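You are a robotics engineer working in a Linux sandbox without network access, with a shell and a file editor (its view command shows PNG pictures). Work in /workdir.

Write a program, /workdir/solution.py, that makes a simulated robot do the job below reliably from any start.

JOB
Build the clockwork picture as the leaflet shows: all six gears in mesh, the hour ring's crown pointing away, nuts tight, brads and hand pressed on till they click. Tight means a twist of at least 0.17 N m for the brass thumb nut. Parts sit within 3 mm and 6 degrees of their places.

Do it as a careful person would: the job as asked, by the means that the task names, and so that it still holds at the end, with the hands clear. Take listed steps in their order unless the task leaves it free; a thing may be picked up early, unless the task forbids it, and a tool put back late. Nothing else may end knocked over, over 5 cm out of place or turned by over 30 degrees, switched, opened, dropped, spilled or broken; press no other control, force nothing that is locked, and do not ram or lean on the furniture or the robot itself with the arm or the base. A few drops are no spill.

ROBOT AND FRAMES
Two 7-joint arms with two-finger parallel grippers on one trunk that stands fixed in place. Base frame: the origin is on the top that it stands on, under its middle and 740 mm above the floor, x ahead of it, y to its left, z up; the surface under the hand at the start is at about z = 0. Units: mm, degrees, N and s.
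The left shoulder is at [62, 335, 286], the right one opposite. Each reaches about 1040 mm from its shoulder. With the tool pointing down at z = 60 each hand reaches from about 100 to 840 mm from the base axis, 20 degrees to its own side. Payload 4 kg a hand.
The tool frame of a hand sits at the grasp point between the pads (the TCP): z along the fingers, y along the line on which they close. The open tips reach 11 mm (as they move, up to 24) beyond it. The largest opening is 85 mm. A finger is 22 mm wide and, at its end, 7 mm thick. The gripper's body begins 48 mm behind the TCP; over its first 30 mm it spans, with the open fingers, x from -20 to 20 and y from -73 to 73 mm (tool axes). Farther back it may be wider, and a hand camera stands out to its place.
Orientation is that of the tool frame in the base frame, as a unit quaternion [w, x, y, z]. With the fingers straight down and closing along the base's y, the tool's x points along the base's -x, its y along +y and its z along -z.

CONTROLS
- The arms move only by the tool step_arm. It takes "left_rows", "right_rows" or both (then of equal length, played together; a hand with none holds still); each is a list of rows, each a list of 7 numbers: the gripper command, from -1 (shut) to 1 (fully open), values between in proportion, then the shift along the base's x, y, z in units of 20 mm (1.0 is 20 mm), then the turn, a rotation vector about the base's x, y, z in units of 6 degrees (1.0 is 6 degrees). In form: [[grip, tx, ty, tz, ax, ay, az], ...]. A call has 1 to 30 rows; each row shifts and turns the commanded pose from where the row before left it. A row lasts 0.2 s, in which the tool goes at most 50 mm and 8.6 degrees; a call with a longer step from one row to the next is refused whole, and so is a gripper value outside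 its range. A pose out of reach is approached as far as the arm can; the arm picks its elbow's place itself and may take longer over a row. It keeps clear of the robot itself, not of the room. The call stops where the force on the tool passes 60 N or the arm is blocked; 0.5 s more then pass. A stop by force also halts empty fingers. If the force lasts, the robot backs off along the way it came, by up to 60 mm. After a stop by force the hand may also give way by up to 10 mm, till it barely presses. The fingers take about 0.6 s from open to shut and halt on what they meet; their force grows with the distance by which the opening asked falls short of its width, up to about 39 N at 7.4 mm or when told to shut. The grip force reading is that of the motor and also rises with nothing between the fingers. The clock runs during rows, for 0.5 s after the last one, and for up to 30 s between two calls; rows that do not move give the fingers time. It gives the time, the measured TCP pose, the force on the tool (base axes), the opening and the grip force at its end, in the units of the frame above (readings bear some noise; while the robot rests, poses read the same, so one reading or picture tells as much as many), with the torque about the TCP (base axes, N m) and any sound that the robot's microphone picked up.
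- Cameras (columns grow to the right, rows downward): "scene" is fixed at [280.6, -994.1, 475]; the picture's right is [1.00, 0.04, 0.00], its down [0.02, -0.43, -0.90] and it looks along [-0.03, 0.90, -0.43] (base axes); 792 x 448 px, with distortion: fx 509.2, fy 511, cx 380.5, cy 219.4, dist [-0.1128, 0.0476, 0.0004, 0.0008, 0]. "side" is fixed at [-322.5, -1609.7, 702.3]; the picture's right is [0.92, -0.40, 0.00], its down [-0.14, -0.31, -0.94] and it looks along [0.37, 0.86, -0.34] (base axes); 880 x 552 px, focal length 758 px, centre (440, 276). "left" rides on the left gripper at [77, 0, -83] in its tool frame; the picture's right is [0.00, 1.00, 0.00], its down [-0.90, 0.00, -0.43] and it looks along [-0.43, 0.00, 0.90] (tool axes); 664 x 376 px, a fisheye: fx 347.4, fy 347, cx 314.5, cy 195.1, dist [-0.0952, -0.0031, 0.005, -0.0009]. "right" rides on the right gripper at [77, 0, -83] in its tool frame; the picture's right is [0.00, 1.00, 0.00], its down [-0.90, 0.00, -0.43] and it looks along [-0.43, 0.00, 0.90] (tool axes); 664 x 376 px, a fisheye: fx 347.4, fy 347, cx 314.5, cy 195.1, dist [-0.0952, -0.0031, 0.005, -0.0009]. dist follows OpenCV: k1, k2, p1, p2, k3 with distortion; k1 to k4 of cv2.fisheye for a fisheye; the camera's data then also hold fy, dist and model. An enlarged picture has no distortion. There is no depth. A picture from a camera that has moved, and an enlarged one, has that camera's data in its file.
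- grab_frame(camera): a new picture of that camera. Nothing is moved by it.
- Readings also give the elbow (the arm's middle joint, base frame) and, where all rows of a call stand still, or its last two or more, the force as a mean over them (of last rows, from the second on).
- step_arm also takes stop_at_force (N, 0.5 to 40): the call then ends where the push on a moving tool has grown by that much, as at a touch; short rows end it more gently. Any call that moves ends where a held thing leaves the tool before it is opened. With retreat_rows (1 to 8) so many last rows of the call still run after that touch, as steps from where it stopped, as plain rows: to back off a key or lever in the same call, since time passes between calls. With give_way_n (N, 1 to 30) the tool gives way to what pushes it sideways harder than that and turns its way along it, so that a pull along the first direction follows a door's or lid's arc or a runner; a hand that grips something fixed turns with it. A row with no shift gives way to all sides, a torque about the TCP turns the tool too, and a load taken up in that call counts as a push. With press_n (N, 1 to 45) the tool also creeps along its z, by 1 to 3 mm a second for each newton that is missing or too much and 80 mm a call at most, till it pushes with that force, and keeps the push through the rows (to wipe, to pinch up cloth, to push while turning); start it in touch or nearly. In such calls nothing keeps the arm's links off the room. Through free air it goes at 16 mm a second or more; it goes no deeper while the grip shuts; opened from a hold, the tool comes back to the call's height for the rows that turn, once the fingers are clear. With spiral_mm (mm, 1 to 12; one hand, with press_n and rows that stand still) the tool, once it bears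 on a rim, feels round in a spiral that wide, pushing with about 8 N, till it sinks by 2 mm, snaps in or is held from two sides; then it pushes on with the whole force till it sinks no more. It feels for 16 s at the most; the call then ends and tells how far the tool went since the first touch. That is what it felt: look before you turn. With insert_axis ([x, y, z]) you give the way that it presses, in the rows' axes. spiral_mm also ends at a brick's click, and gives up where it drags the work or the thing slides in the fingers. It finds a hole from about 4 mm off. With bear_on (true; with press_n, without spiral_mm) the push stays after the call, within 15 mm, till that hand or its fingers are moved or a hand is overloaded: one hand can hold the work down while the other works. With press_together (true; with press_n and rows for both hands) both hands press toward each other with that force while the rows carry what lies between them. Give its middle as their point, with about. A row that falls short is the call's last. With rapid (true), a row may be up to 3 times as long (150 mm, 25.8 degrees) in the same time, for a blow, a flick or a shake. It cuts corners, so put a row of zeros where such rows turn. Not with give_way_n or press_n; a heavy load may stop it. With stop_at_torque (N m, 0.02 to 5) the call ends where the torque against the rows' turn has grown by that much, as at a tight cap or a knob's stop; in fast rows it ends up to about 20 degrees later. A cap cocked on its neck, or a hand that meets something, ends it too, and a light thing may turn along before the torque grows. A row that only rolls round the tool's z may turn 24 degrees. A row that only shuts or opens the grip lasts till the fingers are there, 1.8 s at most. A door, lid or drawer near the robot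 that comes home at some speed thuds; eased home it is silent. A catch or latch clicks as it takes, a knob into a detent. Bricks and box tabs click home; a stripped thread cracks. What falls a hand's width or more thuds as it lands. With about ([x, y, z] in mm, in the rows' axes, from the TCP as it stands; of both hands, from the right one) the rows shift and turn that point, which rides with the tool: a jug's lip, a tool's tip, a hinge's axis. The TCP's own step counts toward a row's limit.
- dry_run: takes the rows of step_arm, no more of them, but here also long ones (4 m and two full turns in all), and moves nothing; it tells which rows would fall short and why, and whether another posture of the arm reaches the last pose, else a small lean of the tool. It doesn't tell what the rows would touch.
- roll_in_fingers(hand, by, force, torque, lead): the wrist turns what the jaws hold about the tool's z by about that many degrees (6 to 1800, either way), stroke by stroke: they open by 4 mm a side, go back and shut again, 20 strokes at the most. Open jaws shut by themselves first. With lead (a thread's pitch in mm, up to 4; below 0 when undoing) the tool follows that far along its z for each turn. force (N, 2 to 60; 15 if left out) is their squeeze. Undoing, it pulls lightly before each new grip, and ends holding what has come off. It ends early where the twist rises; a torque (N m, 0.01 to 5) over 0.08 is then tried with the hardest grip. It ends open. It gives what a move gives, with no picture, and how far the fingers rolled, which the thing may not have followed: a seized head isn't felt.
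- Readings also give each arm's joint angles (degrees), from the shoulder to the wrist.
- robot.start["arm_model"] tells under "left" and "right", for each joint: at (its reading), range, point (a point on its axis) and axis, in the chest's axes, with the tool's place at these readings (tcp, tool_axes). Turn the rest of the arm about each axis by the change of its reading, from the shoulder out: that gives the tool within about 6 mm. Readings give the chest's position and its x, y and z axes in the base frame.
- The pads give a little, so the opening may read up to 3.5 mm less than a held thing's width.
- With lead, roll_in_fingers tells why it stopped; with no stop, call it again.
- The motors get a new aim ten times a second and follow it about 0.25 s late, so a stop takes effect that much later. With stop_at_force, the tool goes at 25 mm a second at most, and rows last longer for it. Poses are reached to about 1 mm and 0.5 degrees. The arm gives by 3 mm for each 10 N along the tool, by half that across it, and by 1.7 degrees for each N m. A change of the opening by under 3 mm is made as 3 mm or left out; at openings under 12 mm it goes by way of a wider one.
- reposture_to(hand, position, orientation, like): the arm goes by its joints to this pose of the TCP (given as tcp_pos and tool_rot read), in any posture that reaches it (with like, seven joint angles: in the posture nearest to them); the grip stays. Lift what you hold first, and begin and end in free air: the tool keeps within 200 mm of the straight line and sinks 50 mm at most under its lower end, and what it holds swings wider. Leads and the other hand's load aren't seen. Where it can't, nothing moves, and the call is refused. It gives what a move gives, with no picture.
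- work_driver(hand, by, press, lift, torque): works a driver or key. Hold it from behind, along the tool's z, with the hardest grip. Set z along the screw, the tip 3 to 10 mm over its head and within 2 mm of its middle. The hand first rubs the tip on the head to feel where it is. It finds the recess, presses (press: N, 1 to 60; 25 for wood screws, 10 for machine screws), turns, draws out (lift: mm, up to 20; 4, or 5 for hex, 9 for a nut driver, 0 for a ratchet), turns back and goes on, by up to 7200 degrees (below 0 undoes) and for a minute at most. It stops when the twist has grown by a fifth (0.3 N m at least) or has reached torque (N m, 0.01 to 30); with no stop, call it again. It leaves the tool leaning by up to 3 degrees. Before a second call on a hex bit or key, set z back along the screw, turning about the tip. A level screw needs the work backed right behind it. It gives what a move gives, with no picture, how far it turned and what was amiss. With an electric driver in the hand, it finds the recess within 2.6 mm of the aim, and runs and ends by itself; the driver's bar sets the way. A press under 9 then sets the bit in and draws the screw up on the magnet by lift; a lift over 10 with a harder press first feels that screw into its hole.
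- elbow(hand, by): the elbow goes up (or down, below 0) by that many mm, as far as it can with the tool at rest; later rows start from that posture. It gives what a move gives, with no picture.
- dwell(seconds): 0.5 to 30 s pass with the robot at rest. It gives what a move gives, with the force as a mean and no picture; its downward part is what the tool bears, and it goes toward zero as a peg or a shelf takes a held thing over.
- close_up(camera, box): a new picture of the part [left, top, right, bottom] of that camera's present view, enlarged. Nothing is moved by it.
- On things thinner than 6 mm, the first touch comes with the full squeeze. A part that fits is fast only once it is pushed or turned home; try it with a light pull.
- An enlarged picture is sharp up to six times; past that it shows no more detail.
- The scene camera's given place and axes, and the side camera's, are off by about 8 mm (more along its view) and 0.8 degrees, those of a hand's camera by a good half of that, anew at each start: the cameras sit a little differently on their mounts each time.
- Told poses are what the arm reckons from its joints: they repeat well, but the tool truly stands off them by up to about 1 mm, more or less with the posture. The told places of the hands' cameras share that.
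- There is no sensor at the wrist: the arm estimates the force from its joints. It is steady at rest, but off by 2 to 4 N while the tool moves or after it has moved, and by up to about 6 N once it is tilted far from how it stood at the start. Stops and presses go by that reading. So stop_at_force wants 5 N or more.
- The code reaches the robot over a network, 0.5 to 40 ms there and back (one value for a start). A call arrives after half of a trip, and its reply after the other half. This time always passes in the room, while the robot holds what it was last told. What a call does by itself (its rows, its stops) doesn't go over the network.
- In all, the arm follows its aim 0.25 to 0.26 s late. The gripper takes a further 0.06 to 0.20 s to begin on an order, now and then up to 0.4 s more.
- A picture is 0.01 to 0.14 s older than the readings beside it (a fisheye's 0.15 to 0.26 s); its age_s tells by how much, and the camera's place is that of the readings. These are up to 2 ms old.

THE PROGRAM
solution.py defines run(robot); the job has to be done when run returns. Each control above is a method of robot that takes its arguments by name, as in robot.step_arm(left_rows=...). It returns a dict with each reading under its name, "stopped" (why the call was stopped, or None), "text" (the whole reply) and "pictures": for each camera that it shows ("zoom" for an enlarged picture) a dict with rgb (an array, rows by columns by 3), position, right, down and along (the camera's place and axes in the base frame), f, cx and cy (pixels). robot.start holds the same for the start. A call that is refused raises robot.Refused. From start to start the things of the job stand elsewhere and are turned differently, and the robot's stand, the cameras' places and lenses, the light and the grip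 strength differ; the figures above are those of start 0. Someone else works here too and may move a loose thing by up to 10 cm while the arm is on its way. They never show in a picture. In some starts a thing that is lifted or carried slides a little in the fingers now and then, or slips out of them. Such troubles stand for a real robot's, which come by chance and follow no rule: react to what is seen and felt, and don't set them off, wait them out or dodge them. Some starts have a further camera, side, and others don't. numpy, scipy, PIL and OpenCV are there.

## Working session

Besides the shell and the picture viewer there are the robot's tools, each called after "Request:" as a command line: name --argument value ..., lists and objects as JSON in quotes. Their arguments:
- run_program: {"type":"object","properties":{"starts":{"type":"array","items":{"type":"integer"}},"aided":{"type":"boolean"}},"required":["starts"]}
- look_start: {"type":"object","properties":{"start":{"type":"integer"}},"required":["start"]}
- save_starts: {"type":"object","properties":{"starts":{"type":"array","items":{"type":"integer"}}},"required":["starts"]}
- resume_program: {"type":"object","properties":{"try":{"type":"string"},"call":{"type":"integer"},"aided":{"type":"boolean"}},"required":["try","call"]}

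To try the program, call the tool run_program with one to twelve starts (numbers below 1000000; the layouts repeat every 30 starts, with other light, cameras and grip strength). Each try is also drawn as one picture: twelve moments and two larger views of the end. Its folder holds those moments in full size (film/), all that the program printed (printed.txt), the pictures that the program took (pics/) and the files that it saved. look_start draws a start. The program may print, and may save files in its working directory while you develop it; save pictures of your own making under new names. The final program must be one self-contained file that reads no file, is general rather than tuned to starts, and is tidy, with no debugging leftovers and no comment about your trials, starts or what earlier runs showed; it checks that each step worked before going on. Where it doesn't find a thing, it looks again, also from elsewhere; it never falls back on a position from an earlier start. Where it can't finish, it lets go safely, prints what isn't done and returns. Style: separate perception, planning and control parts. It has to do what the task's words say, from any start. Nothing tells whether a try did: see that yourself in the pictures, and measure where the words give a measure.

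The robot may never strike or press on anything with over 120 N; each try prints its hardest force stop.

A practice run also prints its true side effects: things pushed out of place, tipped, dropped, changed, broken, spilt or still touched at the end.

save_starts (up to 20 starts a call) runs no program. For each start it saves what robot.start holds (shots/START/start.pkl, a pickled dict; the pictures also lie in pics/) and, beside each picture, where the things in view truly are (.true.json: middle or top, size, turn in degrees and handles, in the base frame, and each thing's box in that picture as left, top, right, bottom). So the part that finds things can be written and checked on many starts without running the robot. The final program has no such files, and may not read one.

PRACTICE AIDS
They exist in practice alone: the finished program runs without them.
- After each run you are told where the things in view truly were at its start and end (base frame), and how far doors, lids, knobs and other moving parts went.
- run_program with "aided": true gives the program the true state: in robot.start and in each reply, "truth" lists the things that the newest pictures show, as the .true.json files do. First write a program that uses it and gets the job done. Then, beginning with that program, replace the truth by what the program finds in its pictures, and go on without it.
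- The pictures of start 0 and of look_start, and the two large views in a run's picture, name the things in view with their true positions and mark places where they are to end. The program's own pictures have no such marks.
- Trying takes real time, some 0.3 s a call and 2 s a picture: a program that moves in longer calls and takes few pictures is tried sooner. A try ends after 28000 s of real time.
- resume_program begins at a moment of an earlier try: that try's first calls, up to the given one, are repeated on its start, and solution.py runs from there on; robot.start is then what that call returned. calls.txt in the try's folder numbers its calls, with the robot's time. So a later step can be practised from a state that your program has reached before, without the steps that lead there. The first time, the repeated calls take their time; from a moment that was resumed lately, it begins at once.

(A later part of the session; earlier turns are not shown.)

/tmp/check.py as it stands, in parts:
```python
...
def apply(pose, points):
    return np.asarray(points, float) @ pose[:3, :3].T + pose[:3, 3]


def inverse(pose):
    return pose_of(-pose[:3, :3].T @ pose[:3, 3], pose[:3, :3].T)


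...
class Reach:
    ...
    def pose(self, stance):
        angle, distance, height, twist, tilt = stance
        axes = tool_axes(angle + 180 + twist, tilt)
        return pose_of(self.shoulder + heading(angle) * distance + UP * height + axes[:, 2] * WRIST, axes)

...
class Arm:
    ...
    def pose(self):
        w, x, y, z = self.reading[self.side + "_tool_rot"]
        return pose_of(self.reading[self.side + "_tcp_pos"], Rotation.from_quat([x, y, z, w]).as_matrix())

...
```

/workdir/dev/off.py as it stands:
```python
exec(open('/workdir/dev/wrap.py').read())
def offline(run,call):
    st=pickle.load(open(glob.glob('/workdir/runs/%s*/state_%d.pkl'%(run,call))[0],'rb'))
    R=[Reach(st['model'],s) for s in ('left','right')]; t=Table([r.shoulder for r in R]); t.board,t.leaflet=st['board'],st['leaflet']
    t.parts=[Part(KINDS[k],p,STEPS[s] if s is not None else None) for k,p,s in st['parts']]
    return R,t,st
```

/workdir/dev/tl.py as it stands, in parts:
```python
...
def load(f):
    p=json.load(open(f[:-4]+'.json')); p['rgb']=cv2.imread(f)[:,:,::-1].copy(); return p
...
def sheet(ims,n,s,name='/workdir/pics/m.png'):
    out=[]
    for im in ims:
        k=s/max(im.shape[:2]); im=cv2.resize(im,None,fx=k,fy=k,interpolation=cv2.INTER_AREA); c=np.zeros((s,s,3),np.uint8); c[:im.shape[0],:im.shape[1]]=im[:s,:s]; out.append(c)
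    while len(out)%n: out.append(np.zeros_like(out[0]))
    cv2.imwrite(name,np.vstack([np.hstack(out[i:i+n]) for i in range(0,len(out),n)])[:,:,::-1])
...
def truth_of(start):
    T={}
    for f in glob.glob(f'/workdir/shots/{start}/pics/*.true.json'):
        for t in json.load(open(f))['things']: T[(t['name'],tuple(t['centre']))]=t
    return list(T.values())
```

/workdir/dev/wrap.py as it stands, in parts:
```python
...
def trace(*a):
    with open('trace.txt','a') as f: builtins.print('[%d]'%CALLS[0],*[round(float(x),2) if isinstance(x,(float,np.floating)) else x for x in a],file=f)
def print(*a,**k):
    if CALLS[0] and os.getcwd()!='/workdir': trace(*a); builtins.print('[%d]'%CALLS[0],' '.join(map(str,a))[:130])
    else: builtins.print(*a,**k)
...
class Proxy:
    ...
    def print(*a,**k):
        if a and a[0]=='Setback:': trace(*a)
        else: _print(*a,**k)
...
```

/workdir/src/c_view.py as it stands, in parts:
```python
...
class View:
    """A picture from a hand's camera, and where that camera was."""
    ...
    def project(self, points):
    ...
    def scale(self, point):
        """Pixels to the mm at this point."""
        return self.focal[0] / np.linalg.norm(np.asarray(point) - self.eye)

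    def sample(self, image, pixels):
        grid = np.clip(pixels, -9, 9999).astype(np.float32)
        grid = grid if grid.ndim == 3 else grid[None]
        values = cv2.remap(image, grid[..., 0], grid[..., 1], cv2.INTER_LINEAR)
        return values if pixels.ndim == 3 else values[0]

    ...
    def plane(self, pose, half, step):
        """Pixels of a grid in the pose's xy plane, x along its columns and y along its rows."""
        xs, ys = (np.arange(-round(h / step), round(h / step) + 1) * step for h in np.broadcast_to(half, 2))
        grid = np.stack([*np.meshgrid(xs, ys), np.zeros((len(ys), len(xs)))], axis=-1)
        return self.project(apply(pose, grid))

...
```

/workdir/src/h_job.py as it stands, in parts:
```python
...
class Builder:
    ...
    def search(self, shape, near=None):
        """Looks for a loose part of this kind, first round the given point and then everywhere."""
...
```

```bash
cd /workdir && python - <<'E'
import glob,re,collections,numpy as np
S=collections.defaultdict(list)
for f in sorted(glob.glob('runs/02[5-9]*/trace.txt')+glob.glob('runs/03*/trace.txt')):
    name=None; L=open(f).read().split('\n')
    for i,l in enumerate(L):
        m=re.search(r'== step \d+ (.*) t ',l)
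        if m: name=m.group(1)
        m=re.search(r'seat \[(.*)\] ([\d.]+) ([\d.]+)',l)
        if m and i+1<len(L) and ('== step' in L[i+1] or 'DONE' in L[i+1]): S[name].append((float(m.group(2)),float(m.group(3))))
for k,v in S.items():
    v=np.array(v); print(k,len(v),np.sort(v[:,0])[:6],np.median(v[:,0]),np.sort(v[:,1])[:4])
P=collections.defaultdict(list)
for f in sorted(glob.glob('runs/02[5-9]*/trace.txt')+glob.glob('runs/03[0-5]*/trace.txt')):
    name=None
    for l in open(f):
        m=re.search(r'== step \d+ (.*) t ',l)
        if m: name=m.group(1)
        m=re.search(r'press (\d+) \[(.*?)\]',l)
        if m: P[name].append((int(m.group(1)),float(m.group(2).split()[2])))
for k,v in P.items():
    v=np.array(v); print(k,len(v),np.unique(v[:,0],return_counts=True),np.percentile(v[:,1],[0,5,50,95,100]))
E
grep -h "press" runs/029_start6/trace.txt; grep -h "picked" -B1 runs/03[2-6]*/trace.txt | cut -c1-200
```

```text
largest brass gear 18 [0.71 0.74 0.75 0.76 0.76 0.76] 0.78 [0.65 0.68 0.68 0.69]
large pewter gear 17 [0.9  0.91 0.91 0.91 0.91 0.92] 0.92 [0.84 0.84 0.84 0.85]
smallest copper gear 16 [0.89 0.91 0.91 0.92 0.92 0.92] 0.92 [0.88 0.88 0.89 0.89]
medium brass gear 16 [0.89 0.89 0.9  0.9  0.9  0.9 ] 0.91 [0.87 0.89 0.89 0.89]
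small pewter gear 15 [0.89 0.9  0.9  0.9  0.9  0.91] 0.91 [0.88 0.89 0.89 0.9 ]
broad copper gear 15 [0.9  0.91 0.91 0.91 0.91 0.91] 0.91 [0.87 0.87 0.87 0.87]
enamel brad 72 [0.88 0.9  0.91 0.91 0.91 0.91] 0.94 [0.88 0.89 0.91 0.91]
copper spacer 26 [0.8  0.8  0.81 0.81 0.82 0.82] 0.83 [0.74 0.75 0.75 0.76]
hour ring 13 [0.7  0.71 0.74 0.78 0.79 0.79] 0.8 [0.7  0.71 0.71 0.74]
brass thumb nut 23 [0.94 0.94 0.94 0.94 0.95 0.95] 0.97 [0.94 0.94 0.94 0.94]
clock hand 9 [0.81 0.81 0.82 0.83 0.83 0.83] 0.83 [0.81 0.81 0.82 0.83]
enamel brad 52 (array([25., 35.]), array([50,  2])) [-2.75  -2.496 -2.015 -1.314 -1.14 ]
clock hand 9 (array([25.]), array([9])) [-2.12  -2.036 -1.68  -1.03  -0.79 ]
[230]   press 25 [ 0.39 -0.9  -1.88] [-5.5, 3.8, 24.0]
[252]   press 25 [ 0.31 -0.19 -1.35] [-3.7, 5.6, 23.3]
[274]   press 25 [ 0.08 -0.41 -1.14] [-5.5, 6.6, 24.8]
[297]   press 25 [ 1.05  0.53 -2.38] [-4.7, -3.9, 23.9]
[320]   press 25 [-0.21 -0.63 -1.35] [-5.9, 6.1, 23.6]
[485]   press 25 [ 1.08 -0.74 -0.79] [-2.6, 3.7, 26.8]
[132]       fits largest brass gear [(0, -82, 18, 0.94, 0.83), (20, -83, 29, 0.44, 0.39), (19, -97, 29, 0.43, 0.38), (144, 96, 43, 0.43, 0.36)]
[132]     picked [ 339.3  -190.8    17.95    0.17    0.02    6.21]
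--
[217]       fits smallest copper gear [(179, 114, 32, 0.62, 0.62), (89, -152, 35, 0.31, 0.31), (90, -152, 35, 0.28, 0.28), (21, -66, 24, 0.26, 0.26)]
[217]     picked [ 288.79 -141.45   32.05   11.9  -179.35   -1.04]
--
[268]       fits medium brass gear [(10, 144, 21, 0.93, 0.93), (13, 145, 21, 0.75, 0.75), (16, 136, 26, 0.61, 0.61), (18, 99, 26, 0.47, 0.47)]
[268]     picked [229.15   0.74  21.1   -6.18  -8.16   2.68]
--
[567]       fits clock hand [(88, -92, 24, 0.61, 0.61), (89, -92, 24, 0.59, 0.59), (164, -54, 29, 0.45, 0.44), (90, 156, 26, 0.42, 0.4)]
[567]     picked [ 311.39 -103.51   24.12   19.13  117.54 -121.66]
--
[141]       fits large pewter gear [(31, -68, 33, 0.94, 0.94), (31, -68, 32, 0.94, 0.94), (31, -69, 32, 0.74, 0.74), (91, -32, 47, 0.4, 0.4)]
[141]     picked [334.17 -96.53  32.5   20.5   25.39 -56.44]
--
[122]       fits largest brass gear [(36, -162, 37, 0.74, 0.74), (36, -162, 37, 0.73, 0.73), (144, 18, 41, 0.56, 0.56), (144, 17, 43, 0.53, 0.53)]
[122]     picked [ 310.62  171.82   36.74   47.58    0.21 -139.09]
--
[194]       fits smallest copper gear [(179, -159, 32, 0.85, 0.85), (40, -48, 29, 0.36, 0.36), (91, -4, 35, 0.35, 0.35), (41, -98, 29, 0.31, 0.3)]
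[194]     picked [ 273.96  121.89   32.06   23.99 -177.47    0.34]
--
[266]       fits medium brass gear [(49, 108, 34, 0.89, 0.89), (49, 108, 34, 0.87, 0.87), (91, 144, 41, 0.48, 0.48), (39, -46, 33, 0.42, 0.42)]
[266]     picked [279.79  61.72  33.99 -47.7   24.37  83.46]
--
[317]       fits small pewter gear [(179, 168, 35, 0.83, 0.81), (88, -90, 37, 0.57, 0.57), (92, 90, 37, 0.56, 0.56), (88, -89, 38, 0.48, 0.48)]
[317]     picked [ 298.19   -9.03   34.83    0.37 -179.48   -0.18]
--
[446]       fits copper spacer [(0, -32, 26, 0.98, 0.92), (2, 78, 20, 0.78, 0.74), (91, -35, 26, 0.51, 0.46), (92, 121, 26, 0.52, 0.42)]
[446]     picked [ 267.96 -103.38   26.      0.      0.01    0.  ]
--
[562]       fits brass thumb nut [(0, 69, 18, 0.95, 0.87), (33, 92, 22, 0.67, 0.62), (36, 63, 22, 0.64, 0.63), (34, 32, 22, 0.61, 0.56)]
[562]     picked [211.21  -5.06  18.03  -0.01   0.01   3.21]
--
[412]       fits copper spacer [(0, 66, 18, 0.97, 0.97), (90, -28, 26, 0.44, 0.44), (90, -28, 26, 0.44, 0.44), (90, 152, 25, 0.44, 0.44)]
[412]     picked [251.61  44.32  18.    -0.02   0.01  -0.  ]
--
[747]       fits brass thumb nut [(90, -10, 30, 0.77, 0.53), (0, 167, 38, 0.56, 0.44), (90, 152, 38, 0.56, 0.39), (91, 152, 31, 0.55, 0.39)]
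[747]     picked [318.64  66.54  30.46   5.91  89.89  -9.24]
--
[554]       fits brass thumb nut [(89, 54, 38, 0.8, 0.54), (89, 54, 30, 0.78, 0.53), (36, 14, 22, 0.65, 0.19), (37, -70, 22, 0.57, 0.21)]
[554]     picked [ 282.36 -269.83   38.34  -38.72   83.84   45.95]
--
[193]       fits small pewter gear [(177, -96, 32, 0.74, 0.71), (0, -102, 18, 0.3, 0.29), (25, 93, 32, 0.29, 0.29), (90, -172, 38, 0.27, 0.27)]
[193]     picked [ 358.28   40.08   32.22   19.1  -178.41    3.85]
--
[322]       fits enamel brad [(0, -32, 18, 0.98, 0.98), (179, 170, 29, 0.65, 0.65), (88, -135, 26, 0.54, 0.54), (87, -147, 26, 0.54, 0.54)]
[322]     picked [354.26 208.44  18.01   0.01   0.01   0.4 ]
```

```bash
cd /workdir && python - <<'E'
import glob,re,numpy as np
rows=[]
for f in sorted(glob.glob('runs/0[123]*/trace.txt')):
    L=open(f).read().split('\n')
    for i,l in enumerate(L):
        m=re.search(r'lies (.*) (left|right) \[.*\] .* \[(.*)\]$',l)
        if m:
            try: s=np.array(m.group(3).split(),float)
            except: continue
            if len(s)!=5: continue
            a=s[0]*(1 if m.group(2)=='left' else -1)
            if a<-80: rows.append((round(a),round(s[1]),round(s[2]),round(s[3]),round(s[4]),f[5:16],'FAIL' if any('Setback' in x for x in L[i+1:i+4]) else ''))
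        m=re.search(r'resting \[(.*?)\] ([\d.]+) \[(.*)\]$',l)
        if m:
            s=np.array(m.group(3).split(),float)
            if abs(s[0])>80: rows.append((round(s[0]),round(s[1]),round(s[2]),round(s[3]),round(s[4]),f[5:16],'rest',m.group(1),'FAIL' if any('Setback' in x for x in L[i+1:i+3]) else ''))
for r in sorted(set(rows),key=lambda r:r[0]): print(r)
E
grep -h "did not get there" runs/0[23]*/trace.txt | cut -c1-150 | sort | uniq -c | sort -rn | head; grep -n -B3 -A40 "INJECT" runs/036_start9/trace.txt | grep -v blob | cut -c1-200 | head -70
```

```text
(-105, 598, -130, 120, -66, '036_start1/', 'rest', ' 196.49 -169.52   20.31', 'FAIL')
(-104, 511, 2, -67, 35, '026_start4/', '')
(-94, 439, 51, 64, 0, '029_start39', '')
(-94, 438, 51, 64, 0, '036_start9/', '')
(-94, 482, 56, 33, 0, '031_start33', '')
(-94, 483, 56, 143, 0, '031_start63', '')
(-93, 424, -30, -132, 42, '034_start68', 'rest', ' 196.57 -251.16    8.47', '')
(-92, 529, -4, -38, 35, '026_start4/', '')
(-92, 531, -4, -38, 35, '026_start4/', '')
(-91, 452, -11, 89, 42, '036_start1/', '')
(-90, 522, -31, 120, -42, '036_start9/', 'rest', '255.58 -80.09   8.48', '')
(-90, 449, 52, -50, 0, '033_start63', '')
(-89, 505, 56, -35, 0, '034_start68', '')
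(-89, 497, 56, 134, 0, '034_start62', '')
(-89, 503, 56, -135, 0, '029_start38', '')
(-88, 432, 52, -18, 0, '036_start2/', '')
(-88, 430, 52, -50, 0, '034_start62', '')
(-87, 509, 52, -107, 0, '033_start63', '')
(-86, 437, -3, -134, 35, '026_start4/', '')
(-86, 475, 56, -40, 0, '029_start35', '')
(-86, 476, 56, -70, 0, '036_start5/', '')
(-86, 475, 56, -90, 0, '034_start65', '')
(-86, 556, 56, 105, 0, '029_start6/', '')
(-84, 542, 56, -104, 0, '031_start33', '')
(-84, 445, 51, -100, 0, '029_start6/', '')
(-84, 542, 56, 96, 0, '031_start63', '')
(-84, 486, 51, -84, 0, '036_start2/', '')
(-84, 534, 15, 6, 28, '033_start63', '')
(-84, 433, -9, 66, 42, '036_start1/', 'FAIL')
(-84, 452, -9, -66, 42, '036_start1/', 'FAIL')
(-83, 470, 52, 112, 0, '031_start33', '')
(-83, 471, 56, -79, 0, '036_start4/', '')
(-83, 469, 52, 102, 0, '033_start63', '')
(-83, 470, 56, -69, 0, '029_start34', '')
(-83, 528, 2, -105, 35, '026_start4/', '')
(-83, 453, 51, 58, 0, '031_start33', '')
(-82, 556, 52, -75, 0, '029_start35', '')
(-82, 423, 52, 18, 0, '031_start33', '')
(-82, 537, 52, 108, 0, '029_start37', '')
(-82, 423, 52, -2, 0, '033_start63', '')
(-82, 539, 52, 108, 0, '036_start7/', '')
(-82, 445, 27, 121, 36, '036_start1/', '')
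(-81, 368, 52, 21, 0, '036_start7/', '')
(-81, 544, 52, 117, 0, '029_start39', '')
(-81, 271, -3, -8, 35, '031_start33', '')
(-81, 518, 56, -14, 0, '029_start38', '')
(-80, 519, 56, 57, 0, '034_start68', '')
(-80, 486, 52, -92, 0, '034_start62', '')
(80, 458, 47, 5, 12, '029_start6/', 'rest', '135.02  59.2    7.  ', '')
(111, 546, -29, -111, -42, '033_start63', 'rest', ' 85.18 178.98   9.15', '')
(115, 636, -133, -130, -66, '034_start62', 'rest', ' 83.65 168.84  17.23', '')
      1 [449] Setback: the right arm did not get there: stopped in row 4 (right hand): the held thing left the tool; the commanded pose is now the measured on
      1 [391] Setback: the right arm did not get there: stopped in row 6 (right hand): the held thing left the tool; the commanded pose is now the measured on
      1 [345] Setback: the left arm did not get there: stopped in row 1 (left hand): the arm was blocked (arm near the robot's body); the commanded pose is no
      1 [343] Setback: the left arm did not get there: stopped in row 1 (left hand): the arm was blocked (arm near the robot's body); the commanded pose is no
      1 [342] Setback: the right arm did not get there: stopped in row 7 (right hand): the held thing left the tool; the commanded pose is now the measured on
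      1 [290] Setback: the right arm did not get there: stopped in row 5 (right hand): the held thing left the tool; the commanded pose is now the measured on
      1 [244] Setback: the left arm did not get there: out of reach
      1 [124] Setback: the right arm did not get there: stopped in row 29 (right hand): the held thing left the tool; the commanded pose is now the measured o
89-[172]     feel [ 0.11 -0.31  0.95] [-0.7, -0.6, 0.3] None
90-[173]   opening 14.7 [ 0.11 -0.31  0.95]
91-[174]   held [-0.31 -0.05 32.85] [-0.37 -0.23  0.06  0.   -0.13 -6.24] 0.94 0.49
92:[178] INJECT 4 small pewter gear [  7. -57.]
93-[178] Setback: injected
94-[178] == setback t 320.3
95-[180]   seat [ 3.75 -0.21 25.98 -0.21  4.51  9.66] 0.23 0.23
96-[182]   seat [ 0.74 -0.8   2.98  2.11  1.86 -5.39] 0.11 0.11
97-[184]   seat [-0.31 -1.23  2.14  4.16 -2.02  4.75] 0.14 0.14
98-[187]   seat [  1.35   0.71   4.17  -2.56   3.43 -11.42] 0.13 0.13
99-[190]       fits small pewter gear [(90, -81, 20, 0.31, 0.31), (90, 99, 20, 0.25, 0.25), (49, -152, 15, 0.24, 0.2), (38, -156, 13, 0.22, 0.17)]
102-[192]       fits small pewter gear [(23, -90, 7, 0.58, 0.58), (21, -68, 7, 0.48, 0.48), (86, -144, 19, 0.48, 0.48), (41, -99, 13, 0.48, 0.48)]
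104-[192]     covered [([42.0, -62.0], 0.86)]
105-[192]     spots [([666.0, -424.0], 0.92), ([352.0, 28.0], 0.89), ([246.0, -114.0], 0.79), ([278.0, -94.0], 0.78)]
106-[193]       fits small pewter gear [(177, -96, 32, 0.74, 0.71), (0, -102, 18, 0.3, 0.29), (25, 93, 32, 0.29, 0.29), (90, -172, 38, 0.27, 0.27)]
107-[193]     picked [ 358.28   40.08   32.22   19.1  -178.41    3.85]
108-[196]   lies small pewter gear left [ 359.34   40.9    32.63   19.74 -178.56    0.4 ] 0.83 0.83 [-16.33 474.04 -12.04  61.33  42.  ]
109-[198]     feel [-0.29 -0.15 -0.28] [-1.7, 0.0, -2.6] None
110-[199]   opening 41.1 [-0.19  0.05 -0.38]
111-[199]   resting [ 195.96 -140.34   20.32] 72.23 [ -47.13  641.78 -130.41 -132.87  -66.  ]
112-[204]     feel [-0.42  0.07  3.09] [-0.5, -0.9, 4.1] None
113-[210]       fits small pewter gear [(0, -37, 0, 0.95, 0.93), (0, -78, 0, 0.94, 0.93), (0, -127, 0, 0.94, 0.93), (0, -125, 0, 0.94, 0.93)]
115-[212]   lies small pewter gear left [ 214.14 -136.05    0.04    0.03    0.     73.37] 0.94 0.94 [-71.69 490.84  56.21 -24.97   0.02]
116-[214]     feel [-0.25  0.16  0.26] [-1.9, -0.1, -1.5] None
117-[215]   opening 15.6 [-0.25  0.16  0.36]
118-[216]   held [ 0.17 -0.21 32.26] [-0.14  0.19  0.1   0.02 -0.06  0.04] 0.94 0.56
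119-[219]   board [315.09  99.59  18.28  -0.02   0.03   0.2 ]
120-[220]   held [ 0.03 -0.01 32.36] [-0.07  0.21  0.28 -0.04 -0.43  0.07] 0.96 0.56
121-[222]     feel [ 0.28 -0.15  0.36] [-2.0, -1.1, -1.6] None
122-[222]   short -0.64
123-[225]   board [314.98  99.93  18.18   0.03   0.02   0.19]
124-[226]   seat [-0.14 -0.11 -0.12  0.1  -0.33 -0.58] 0.91 0.91
125-[226] == step 5 broad copper gear t 434.7
126-[229]   lies broad copper gear right [ 483.23 -220.1    -0.05    0.05    0.02   -9.3 ] 0.93 0.93 [ 14.52 436.06  56.1  -93.87   0.02]
127-[231]     feel [-0.54  0.41  0.65] [-0.1, 0.6, 1.9] None
128-[232]   opening 16.1 [-0.44  0.31  0.75]
129-[233]   held [ 0.46 -0.27 32.65] [-0.18  0.2   0.16 -0.06 -0.01  0.05] 0.93 0.58
130-[236]   board [315.04  99.97  18.04  -0.01  -0.    -0.18]
131-[237]   held [ 0.28 -0.07 32.81] [-0.2   0.17 -0.02  0.02 -0.27  0.  ] 0.93 0.58
132-[239]     feel [ 0.33 -0.08  0.75] [-0.1, -0.7, 2.4] None
--
138-[247]     feel [ 0.14  0.84 -0.81] [-1.0, 0.1, -0.5] None
139-[248]   opening 16.1 [ 0.14  0.84 -0.71]
140-[249]   held [ 0.85  0.47 25.68] [ 0.09 -0.49 -0.06 -0.01 -0.    0.13] 0.92 0.63
141:[253] INJECT 6 enamel brad [ -89. -100.]
142-[253] Setback: injected
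143-[253] == setback t 489.1
144-[257]       fits enamel brad [(180, -7, 11, 0.94, 0.94), (0, 102, 0, 0.59, 0.59), (89, 66, 8, 0.41, 0.41), (89, 152, 8, 0.4, 0.4)]
147-[259]       fits enamel brad [(89, 119, 8, 0.6, 0.6), (0, -32, 0, 0.59, 0.59), (92, -76, 8, 0.57, 0.57), (92, 31, 8, 0.56, 0.56)]
149-[262]   lies enamel brad left [496.18 446.61   0.02   0.04  -0.02   5.66] 0.91 0.91 [  15.13  450.71   50.59 -118.7     0.04]
150-[264]     feel [-0.17  0.21  0.98] [-1.9, -0.4, -1.0] None
151-[265]   opening 16.1 [-0.17  0.21  0.98]
152-[266]   held [ 0.17 -0.34 27.38] [ 0.14  0.13 -0.05 -0.01  0.05  0.08] 0.95 0.69
153-[269]   board [315.33  99.99  17.94  -0.02   0.05   0.17]
154-[270]   held [ 0.3  -0.21 27.34] [0.03 0.12 0.04 0.02 0.05 0.04] 0.97 0.66
155-[272]     feel [-0.06  0.1   2.11] [-2.7, 0.0, 3.9] None
156-[272]   short 1.11
157-[276]     feel [ 0.32 -0.53  5.77] [-1.6, -0.6, -1.5] stopped in row 17 (left hand): the force on the tool changed by as muc
158-[277]     heard snap
159-[277]   press 25 [ 0.72 -0.33 -1.73] [-4.6, 3.7, 24.4]
160-[281]   board [315.4   99.99  18.14  -0.01   0.04   0.22]
161-[282]   seat [ 0.08 -0.28  0.32  0.49 -0.12 -0.25] 1.0 1.0
162-[282] == step 7 enamel brad t 539.1
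163-[286]   lies enamel brad right [198.13 132.46   0.03   0.02  -0.     1.95] 0.92 0.92 [ 73.33 483.2   50.61 118.47   0.  ]
164-[288]     feel [ 0.47 -0.15  1.77] [-0.6, -0.3, 2.2] None
165-[289]   opening 15.6 [ 0.47 -0.15  1.77]
166-[290]   held [ 0.31  0.24 28.17] [ 0.35 -0.07  0.   -0.01  0.08  0.04] 0.93 0.62
167-[293]   board [314.58 100.07  17.84  -0.03   0.07  -0.13]
168-[294]   held [ 0.67  0.17 28.17] [ 0.06 -0.57 -0.3  -0.01  0.14  0.31] 0.97 0.68
169-[296]     feel [0.07 0.43 2.45] [0.2, -1.3, 4.2] None
```

```bash
cd /workdir && awk '/INJECT [789]|INJECT 10/{f=1} f' runs/036_start9/trace.txt | grep -v "blob\|board\|feel" | cut -c1-210 | head -90; grep -h -A8 "resting" runs/0[23]*/trace.txt | grep "resting\|blob.*brad\|blob.*nut\|blob.*spacer\|blob.*hand" | cut -c1-150 | head -60
```

```text
[318] INJECT 8 enamel brad [ 39. 108.]
[318] Setback: injected
[318] == setback t 612.9
[321]     covered [([38.0, 110.0], 0.51)]
[321]     spots [([350.0, 210.0], 0.65)]
[322]       fits enamel brad [(0, -32, 18, 0.98, 0.98), (179, 170, 29, 0.65, 0.65), (88, -135, 26, 0.54, 0.54), (87, -147, 26, 0.54, 0.54)]
[322]     picked [354.26 208.44  18.01   0.01   0.01   0.4 ]
[324]   lies enamel brad left [354.52 207.94  18.04   0.02   0.01   0.45] 0.93 0.93 [ -22.43  318.42   68.61 -107.16   -0.  ]
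[327]   opening 16.1 [-0.02 -0.63 -0.24]
[328]   held [-0.5   0.39 26.16] [-0.07 -0.56 -0.06 -0.   -0.04  0.15] 0.95 0.67
[332]   held [-0.57 -0.17 26.1 ] [ 0.61  0.54 -0.2   0.01  0.15 -0.08] 0.94 0.68
[334]   short 1.41
[339]     heard snap
[339]   press 25 [ 0.13 -0.64 -2.09] [-6.0, 3.7, 24.7]
[344]   seat [-0.08 -0.25  0.34  0.38 -0.05  0.66] 0.92 0.92
[344] == step 9 enamel brad t 650.5
[347]   lies enamel brad right [ 335.1  -319.35    0.02   -0.01    0.01  -12.19] 0.93 0.93 [  2.17 274.3   50.59 -64.19  -0.02]
[350]   opening 16.1 [0.19 0.14 0.58]
[351]   held [ 0.09  0.22 26.98] [ 0.41 -0.54 -0.02 -0.01  0.03  0.09] 0.94 0.67
[355] INJECT 9 enamel brad [  9. -57.]
[355] Setback: injected
[355] == setback t 673.3
[357]   seat [0. 0. 0. 0. 0. 0.] 0.0 0.0
[359]   seat [ 0.71 -0.16 -1.44 -0.3   1.19  9.55] 0.57 0.57
[361]   seat [-0.23 -0.8  -1.22  0.76  0.75 12.58] 0.53 0.53
[364]   seat [ 0.2   0.73 -2.33 -0.64  0.57 -5.03] 0.59 0.59
[367]     covered []
[367]     spots []
[369]     covered []
[369]     spots []
[373]       fits enamel brad [(0, 0, 0, 0.0, 0.0), (90, -4, 8, 0.0, 0.0), (90, 42, 8, 0.0, 0.0), (90, 116, 8, 0.0, 0.0)]
[374]       fits enamel brad [(89, 155, 8, 0.44, 0.44), (88, 156, 8, 0.43, 0.43), (92, -20, 8, 0.33, 0.33), (91, 51, 8, 0.32, 0.32)]
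[374]     covered []
[374]     spots []
[378]       fits enamel brad [(92, 6, 8, 0.42, 0.42), (92, -151, 8, 0.41, 0.41), (89, 138, 8, 0.4, 0.4), (90, -43, 8, 0.4, 0.4)]
[378]     covered []
[378]     spots []
[381]       fits enamel brad [(92, -14, 8, 0.44, 0.44), (91, 31, 8, 0.41, 0.41), (88, -28, 8, 0.38, 0.38), (4, -49, 0, 0.38, 0.38)]
[381]     covered []
[381]     spots []
[385]     covered []
[385]     spots []
[389]       fits enamel brad [(90, -93, 8, 0.27, 0.27), (90, 91, 8, 0.25, 0.25), (87, -168, 8, 0.23, 0.23), (90, -80, 8, 0.22, 0.22)]
[389]     covered []
[389]     spots []
[392]       fits enamel brad [(90, 143, 8, 0.56, 0.56), (87, -114, 8, 0.54, 0.54), (89, -174, 8, 0.44, 0.44), (90, -93, 8, 0.39, 0.39)]
[395]       fits enamel brad [(91, -85, 8, 0.24, 0.24), (88, 96, 8, 0.23, 0.23), (90, 92, 8, 0.23, 0.23), (91, -89, 8, 0.18, 0.18)]
[396]     covered []
[396]     spots []
[399]       fits enamel brad [(91, 91, 8, 0.49, 0.49), (91, 91, 8, 0.49, 0.49), (89, -89, 8, 0.3, 0.3), (90, -89, 8, 0.27, 0.27)]
[400]       fits enamel brad [(89, -107, 8, 0.21, 0.21), (89, -178, 8, 0.18, 0.18), (0, 29, 0, 0.17, 0.17), (179, -88, 11, 0.14, 0.14)]
[400]     covered []
[400]     spots []
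[404]     covered []
[404]     spots []
[406]     covered []
[406]     spots []
[410]     covered []
[410]     spots []
[412]     covered []
[412]     spots []
[417]     covered []
[417]     spots []
[420]       fits enamel brad [(89, 30, 8, 0.22, 0.22), (90, 141, 8, 0.2, 0.16), (90, -148, 8, 0.18, 0.16), (90, 48, 8, 0.27, 0.1)]
[421]     covered []
[421]     spots []
[424]   lies enamel brad left [ 208.84    9.99   11.2    10.05 -179.59   -0.03] 0.95 0.95 [-51.74 547.82 -29.14  21.74  42.  ]
[427]   opening 15.6 [0.34 0.48 0.71]
[427]   resting [255.58 -80.09   8.48] 95.97 [-90.05 522.41 -31.38 120.05 -42.  ]
[436]       fits enamel brad [(180, -125, 11, 0.96, 0.96), (0, 111, 0, 0.62, 0.62), (90, -58, 8, 0.49, 0.49), (91, -150, 8, 0.43, 0.43)]
[437]       fits enamel brad [(89, -31, 8, 0.4, 0.4), (90, 154, 8, 0.39, 0.39), (88, -123, 8, 0.37, 0.37), (89, 154, 8, 0.37, 0.37)]
[437]     covered []
[437]     spots []
[440]   lies enamel brad right [ 257.41  -83.05   11.26  -22.26 -178.44    0.21] 0.96 0.96 [ 10.34 312.84 -29.14 -70.34  42.  ]
[443]   opening 15.6 [0.13 0.09 1.25]
[443]   resting [435.58 -79.42   8.36] 96.0 [  55.96  566.56  -31.46 -130.96  -42.  ]
[453]       fits enamel brad [(180, 26, 11, 0.98, 0.98), (0, 21, 0, 0.62, 0.62), (89, 142, 8, 0.41, 0.41), (86, 148, 8, 0.39, 0.39)]
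[455]     covered []
[455]     spots []
[457]   lies enamel brad right [ 435.67  -76.09   11.25   10.33 -179.62    0.62] 0.94 0.94 [ 47.22 637.07 -29.17  27.78  42.  ]
[460]   opening 15.6 [-0.07  0.13  0.86]
[460]   resting [435.58 -79.42   8.49] 96.42 [  55.93  566.26  -31.24 -130.93  -42.  ]
[471]       fits enamel brad [(88, -75, 8, 0.81, 0.81), (88, -80, 8, 0.73, 0.73), (91, 104, 8, 0.62, 0.62), (88, 98, 8, 0.42, 0.42)]
[473]       fits enamel brad [(90, 31, 8, 0.47, 0.47), (90, -44, 8, 0.44, 0.44), (90, 134, 8, 0.44, 0.44), (179, 37, 11, 0.41, 0.41)]
[474]     covered []
[474]     spots []
[476]   lies enamel brad right [434.45 -74.61   8.26  59.62  73.96 -56.68] 0.96 0.96 [  4.91 432.64 -29.22 -80.35  42.  ]
[479]   opening 16.1 [-0.54  0.47 -1.27]
[479]   resting [435.58 -79.42   4.9 ] 5.92 [  55.71  563.61  -34.54 -130.71  -42.  ]
[489]       fits enamel brad [(0, 87, 0, 0.93, 0.93), (87, 147, 8, 0.5, 0.5), (180, -72, 11, 0.49, 0.49), (89, 144, 8, 0.41, 0.41)]
[310]   resting [135.67 121.52  10.05] 12.5 [ 56.82 539.75 -30.94 123.18 -42.  ]
[320]     blob [137.17 123.33] 16.18 brass thumb nut [137.17 122.03   0.02   0.     0.01   3.06]
[326]   resting [465.16  58.78   4.88] 5.72 [  60.1   697.31  -33.58 -135.1   -42.  ]
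[337]     blob [467.  58.] 11.18 enamel brad [465.3   58.49   0.01  -0.     0.    -7.33]
[342]   resting [435.66 119.02   7.79] 6.4 [ 27.58 550.31 -31.62  92.42 -42.  ]
[352]     blob [436. 117.] 11.18 copper spacer [435.34 117.43  -0.    -0.03   0.     0.  ]
[357]   resting [376.41 209.52   6.41] 6.47 [ 38.78 609.38 -32.2   96.22 -42.  ]
[376]   resting [377.66 359.51  22.81] 72.21 [  42.55  635.17 -128.57   77.45  -66.  ]
[395]   resting [ 192.92 -208.97    8.05] 90.3 [-74.35 622.22  44.82  14.35  12.  ]
[404]     blob [ 192.21 -209.09] 9.85 enamel brad [ 194.65 -213.01    8.13  -84.69   71.55  103.93]
[412]   resting [226.16 180.77   6.6 ] 20.08 [ 49.87 592.5  -31.25 115.13 -42.  ]
[422]     blob [228.  179.7] 10.49 enamel brad [228.08 179.31   0.01  -0.01  -0.01 -11.5 ]
[428]   resting [ 433.66 -120.97    4.93] 6.09 [-71.68 475.43 -33.31  71.68 -42.  ]
[438]     blob [ 434. -120.] 10.77 enamel brad [ 432.57 -119.87    0.01    0.      0.      5.31]
[444]   resting [436.16 179.02   9.33] 5.44 [ 33.32 581.54 -32.03  86.68 -42.  ]
[454]     blob [437.76 177.38] 16.65 brass thumb nut [436.63 177.22   0.02  -0.01   0.01  -0.43]
[129]   resting [ 197.51 -301.05    3.  ] 0.0 [  8.13 291.58  22.33  -3.41  27.99]
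[206]   resting [ 316.29 -299.76    3.  ] 0.0 [  5.49 319.59  51.87  -5.4   11.76]
[319]   resting [ 314.46 -180.53    4.1 ] 0.0 [ 33.04 357.9   45.39  11.71  12.27]
[356]   resting [192.77 239.11   4.1 ] 0.0 [ 71.44 674.8   33.82 -30.73  19.92]
[318]   resting [ 195.51 -209.69    4.1 ] 0.0 [-74.97 664.84  34.67   5.04  20.08]
[371]   resting [315.35 180.06   7.  ] 0.0 [-23.57 347.23  47.87  33.72  12.16]
[136]   resting [466.77   9.09   3.  ] 0.0 [-26.19 496.26  40.88  96.13  20.03]
[198]   resting [ 345.49 -410.33    3.  ] 0.0 [-16.7  360.24  50.42  -3.29  12.12]
[297]   resting [ 345.54 -380.25    4.1 ] 0.0 [ -0.84 330.07  46.14  45.69  12.07]
[331]   resting [ 345.84 -380.51    4.1 ] 0.0 [-16.8  436.07  15.87 -12.81  28.09]
[365]   resting [136.91 -49.83   7.  ] 0.0 [-78.16 450.82  46.63   2.93  12.02]
[393]   resting [195.56 -79.96   7.  ] 0.0 [-69.58 492.3   46.69  14.46  11.98]
[125]   resting [ 194.56 -309.31    3.  ] 0.0 [ 12.24 287.59  21.76   2.94  28.08]
[314]   resting [ 315.43 -279.69    4.1 ] 0.0 [ 17.56 314.36  45.11  27.77  11.99]
[122]   resting [ 196.22 -269.5     3.  ] 0.0 [ 21.58 335.84   2.57  -1.78  35.02]
[348]   resting [135.02  59.2    7.  ] 0.0 [ 80.21 458.03  47.19   4.86  11.87]
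[420]   resting [223.88 179.79   8.68] 0.0 [ 67.55 677.99  17.57 -17.3   27.93]
[460]   resting [133.9   59.01   5.5 ] 0.0 [ 79.39 506.16  34.03   0.55  20.27]
[117]   resting [386.67 -89.2    3.  ] 0.0 [-51.99 529.86  56.5   -5.2   -0.26]
[165]   resting [115.39 209.43   3.  ] 0.0 [-62.04 319.02   1.27   1.82  35.05]
[313]   resting [386.65 -59.57   4.1 ] 0.0 [ 14.71 432.39  -1.77 -75.18  34.75]
[346]   resting [ 115.63 -119.83    4.1 ] 0.0 [ 61.57 389.71  -3.08 -15.91  34.77]
[380]   resting [116.08  89.09   7.  ] 0.0 [-79.68 309.3   47.94 -10.42  11.92]
[423]   resting [204.83 330.38   7.  ] 0.0 [ 18.07 352.74 -26.61  12.08  42.04]
[527]   resting [145.76 -60.1    5.5 ] 0.0 [ 71.41 468.61  -0.81  -1.43  34.83]
[112]   resting [385.92 -89.34   3.  ] 0.0 [-52.22 531.36  56.61  -1.99  -0.08]
[159]   resting [115.09 209.35   3.  ] 0.0 [-62.38 318.41   2.14   2.45  34.89]
[307]   resting [385.85 -59.28   4.1 ] 0.0 [ 16.76 478.01  -3.47 -62.05  35.08]
[340]   resting [145.84 -60.6    4.1 ] 0.0 [ 47.24 439.57 -27.35 -32.87  42.02]
[342]   resting [145.84 -60.6    4.1 ] 0.0 [ 47.61 440.62 -29.53 -32.99  42.27]
[377]   resting [115.29  89.06   7.  ] 0.0 [-79.78 310.5   47.05 -10.42  12.19]
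[401]   resting [204.17 329.47   7.  ] 0.0 [ -0.4  360.87 -26.53  -0.01  41.91]
[431]   resting [ 55.43 118.86   9.14] 19.96 [ 64.14 498.61 -28.43 115.86 -42.  ]
[440]     blob [ 61.  118.2] 10.25 copper spacer [ 60.5  118.72   0.    -0.    -0.01  -0.  ]
[458]   resting [ 85.18 178.98   9.15] 20.11 [ 111.27  546.1   -28.55 -111.27  -42.  ]
[468]     blob [ 82.69 178.69] 9.88 copper spacer [ 82.32 178.69  -0.    -0.    -0.     0.  ]
[566]   resting [ 326.3  -239.61    5.5 ] 0.0 [ 21.07 466.21  -2.12   3.73  35.05]
[168]   resting [ 266.79 -520.3     3.  ] 0.0 [-42.88 343.73  50.26  -1.98  12.01]
[196]   resting [293.89 109.68   3.  ] 0.0 [-50.2  463.13  21.79 -14.77  27.91]
[223]   resting [ 83.65 168.84  17.23] 72.49 [ 114.94  636.04 -133.13 -129.94  -66.  ]
[289]   resting [ 294.88 -310.34    3.  ] 0.0 [  3.99 298.36  50.78  -4.19  11.89]
[299]   resting [ 294.88 -310.34    3.  ] 0.0 [  5.96 298.48  50.33   4.1   12.01]
[417]   resting [ 234.69 -310.42    4.1 ] 0.0 [-75.38 601.44  45.62   7.43 -11.81]
[451]   resting [ 234.67 -280.35    4.1 ] 0.0 [ 26.49 279.62  34.19  18.37  19.78]
```

```bash
cd /workdir && grep -h "found" runs/036_start9/trace.txt; ls runs/036_start9 | grep -v state; ls runs/036_start9/pics | wc -l; ls runs/036_start9/film; python - <<'E'
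exec(open('/workdir/dev/off.py').read())
R,t,st=offline('036_start9',355)
print(apply(inverse(t.leaflet),[508,36,8]))
fs=sorted(glob.glob('runs/036_start9/pics/*.png')); ims=[]
P=np.array([508,36,8.])
o=[]
for f in fs:
    if 'zoom' in f or 'scene' in f or 'side' in f: continue
    n=int(os.path.basename(f).split('_')[0])
    v=View(load(f),np.eye(4)); uv=v.project(P)
    if 20<uv[0]<640 and 20<uv[1]<350: o.append((n,f,v.scale(P),uv))
print([(a[0],round(a[2],2)) for a in o][-40:])
E
```

```text
[101] found 17 [509.85  41.82   0.     0.     0.     2.  ]
calls.txt
film
film.png
log.pkl
pics
printed.txt
solution.py
trace.txt
736
00_0s.png
01_52s.png
02_107s.png
03_163s.png
04_237s.png
05_336s.png
06_475s.png
07_658s.png
08_920s.png
09_1077s.png
10_1263s.png
11_1407s.png
[-2.05 -5.75  8.  ]
[(573, np.float64(0.51)), (578, np.float64(0.59)), (584, np.float64(0.57)), (590, np.float64(0.81)), (599, np.float64(0.47)), (603, np.float64(0.54)), (606, np.float64(0.52)), (611, np.float64(0.74)), (623, np.float64(0.51)), (626, np.float64(0.59)), (630, np.float64(0.57)), (636, np.float64(0.81)), (647, np.float64(0.47)), (651, np.float64(0.54)), (654, np.float64(0.52)), (658, np.float64(0.74)), (669, np.float64(0.51)), (673, np.float64(0.59)), (678, np.float64(0.57)), (685, np.float64(0.81)), (694, np.float64(0.47)), (698, np.float64(0.54)), (701, np.float64(0.52)), (705, np.float64(0.74)), (718, np.float64(0.51)), (722, np.float64(0.59)), (726, np.float64(0.57)), (733, np.float64(0.81)), (742, np.float64(0.47)), (746, np.float64(0.54)), (748, np.float64(0.52)), (752, np.float64(0.74)), (766, np.float64(0.51)), (770, np.float64(0.59)), (776, np.float64(0.57)), (781, np.float64(0.81)), (790, np.float64(0.47)), (794, np.float64(0.54)), (797, np.float64(0.52)), (803, np.float64(0.74))]
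```

```bash
cd /workdir && python - <<'E'
exec(open('/workdir/dev/off.py').read())
R,t,st=offline('036_start9',355)
P=np.array([508,36,8.]); ims=[]
for n in (578,590,611):
    f=[f for f in glob.glob('runs/036_start9/pics/%03d_*.png'%n)][0]; print(f)
    v=View(load(f),np.eye(4)); uv=v.project(P).astype(int); h=70
    ims.append(cv2.resize(np.pad(v.rgb,((h,h),(h,h),(0,0)))[uv[1]:uv[1]+2*h,uv[0]:uv[0]+2*h],None,fx=3,fy=3,interpolation=cv2.INTER_CUBIC))
sheet(ims,3,420)
E
```

```text
runs/036_start9/pics/578_left.png
runs/036_start9/pics/590_left.png
runs/036_start9/pics/611_right.png
```

View /workdir/pics/m.png

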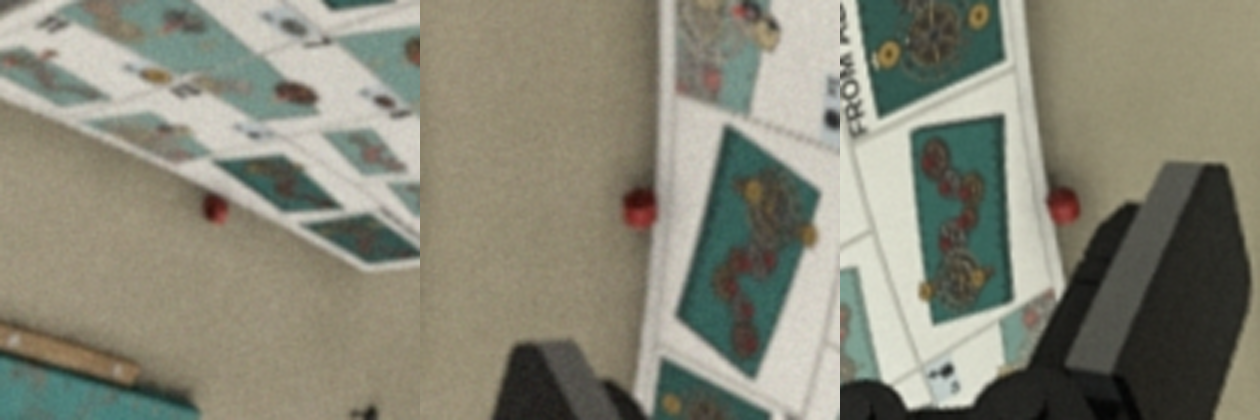

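```bash
cd /workdir && python - <<'E'
exec(open('/workdir/dev/tl.py').read())
import re,os
for s in range(10):
    if not os.path.exists(f'shots/{s}'): continue
    T=[t for t in truth_of(s) if 'eaflet' in t['name'] or 'asel' in t['name']]
    F=[]
    for f in glob.glob(f'runs/0[23]*_start*/trace.txt'):
        n=int(re.search(r'start(\d+)',f).group(1))
        if n%30==s:
            m=re.search(r'found \d+ \[(.*)\]',open(f).read())
            if m: F.append(np.array(m.group(1).split(),float)[[0,1,5]].round(1).tolist())
    print(s,[{k:v for k,v in t.items() if k!='box'} for t in T][:1],F[:4])
E
```

```text
0 [] [[507.5, -23.7, -2.0]]
1 [] [[501.8, 188.8, 1.0]]
2 [] [[373.6, -24.5, -1.0], [373.6, -19.0, -2.0]]
3 [] [[409.8, 194.8, -3.0], [406.1, 196.0, -2.0]]
4 [] [[511.6, -26.5, -7.0], [508.6, -26.2, -7.0]]
5 [] [[480.3, -5.9, -5.0], [480.3, -5.9, -5.0], [480.3, -5.9, -5.0]]
6 [] [[484.0, 36.0, -5.0]]
7 [] [[464.9, -264.1, 11.0], [464.9, -264.1, 11.0]]
8 [] [[494.6, -107.3, -2.0], [494.4, -113.3, -2.0]]
9 [] [[509.8, 41.8, 2.0], [509.8, 41.8, 2.0]]
```

```bash
cd /workdir && python - <<'E'
exec(open('/workdir/dev/off.py').read())
ims=[]
for run in ('036_start9','036_start2','036_start7','036_start4'):
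    c=sorted(int(os.path.basename(f)[6:-4]) for f in glob.glob(f'runs/{run}/state_*.pkl'))[0]
    R,t,st=offline(run,c)
    o=[]
    for f in sorted(glob.glob(f'runs/{run}/pics/*.png')):
        if not (f.endswith('left.png') or f.endswith('right.png')): continue
        n=int(os.path.basename(f).split('_')[0])
        if n>600 or (run!='036_start9' and n>110): continue
        p=json.load(open(f[:-4]+'.json')); 
        v=View(load(f),st['arms'][0 if 'left' in f else 1][0]); P=t.leaflet[:3,3]; uv=v.project(P)
        if 40<uv[0]<620 and 40<uv[1]<250 and (P-v.eye)@v.pose[:3,2]>0: o.append((v.scale(P),v,f))
    o.sort(key=lambda a:-a[0]); seen=[]
    for sc,v,f in o:
        e=apply(inverse(t.leaflet),v.eye)
        if any(np.linalg.norm(e-s)<60 for s in seen): continue
        seen.append(e)
        im=v.sample(v.rgb,v.plane(t.leaflet,(40,40),0.25)); cv2.line(im,(160,0),(160,320),(255,255,0),1)
        print(run,f[-14:],e.round()); ims.append(im)
        if len(seen)==3: break
    while len(ims)%3: ims.append(np.zeros((321,321,3),np.uint8))
sheet(ims,6,220)
E
```

```text
036_start9 s/481_left.png [-223. -183.  296.]
036_start9 s/590_left.png [-173.  221.  329.]
036_start9 /000_right.png [-217.  -92.  419.]
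036_start2 /076_right.png [ -36. -237.  335.]
036_start2 s/001_left.png [-39. 201. 359.]
036_start2 /022_right.png [101. -21. 419.]
036_start7 /000_right.png [-118. -184.  348.]
036_start7 /025_right.png [-151.   57.  420.]
036_start7 s/000_left.png [-121.  273.  346.]
036_start4 s/000_left.png [-175.  166.  357.]
036_start4 /073_right.png [-147. -250.  342.]
036_start4 /000_right.png [ -80. -248.  404.]
```

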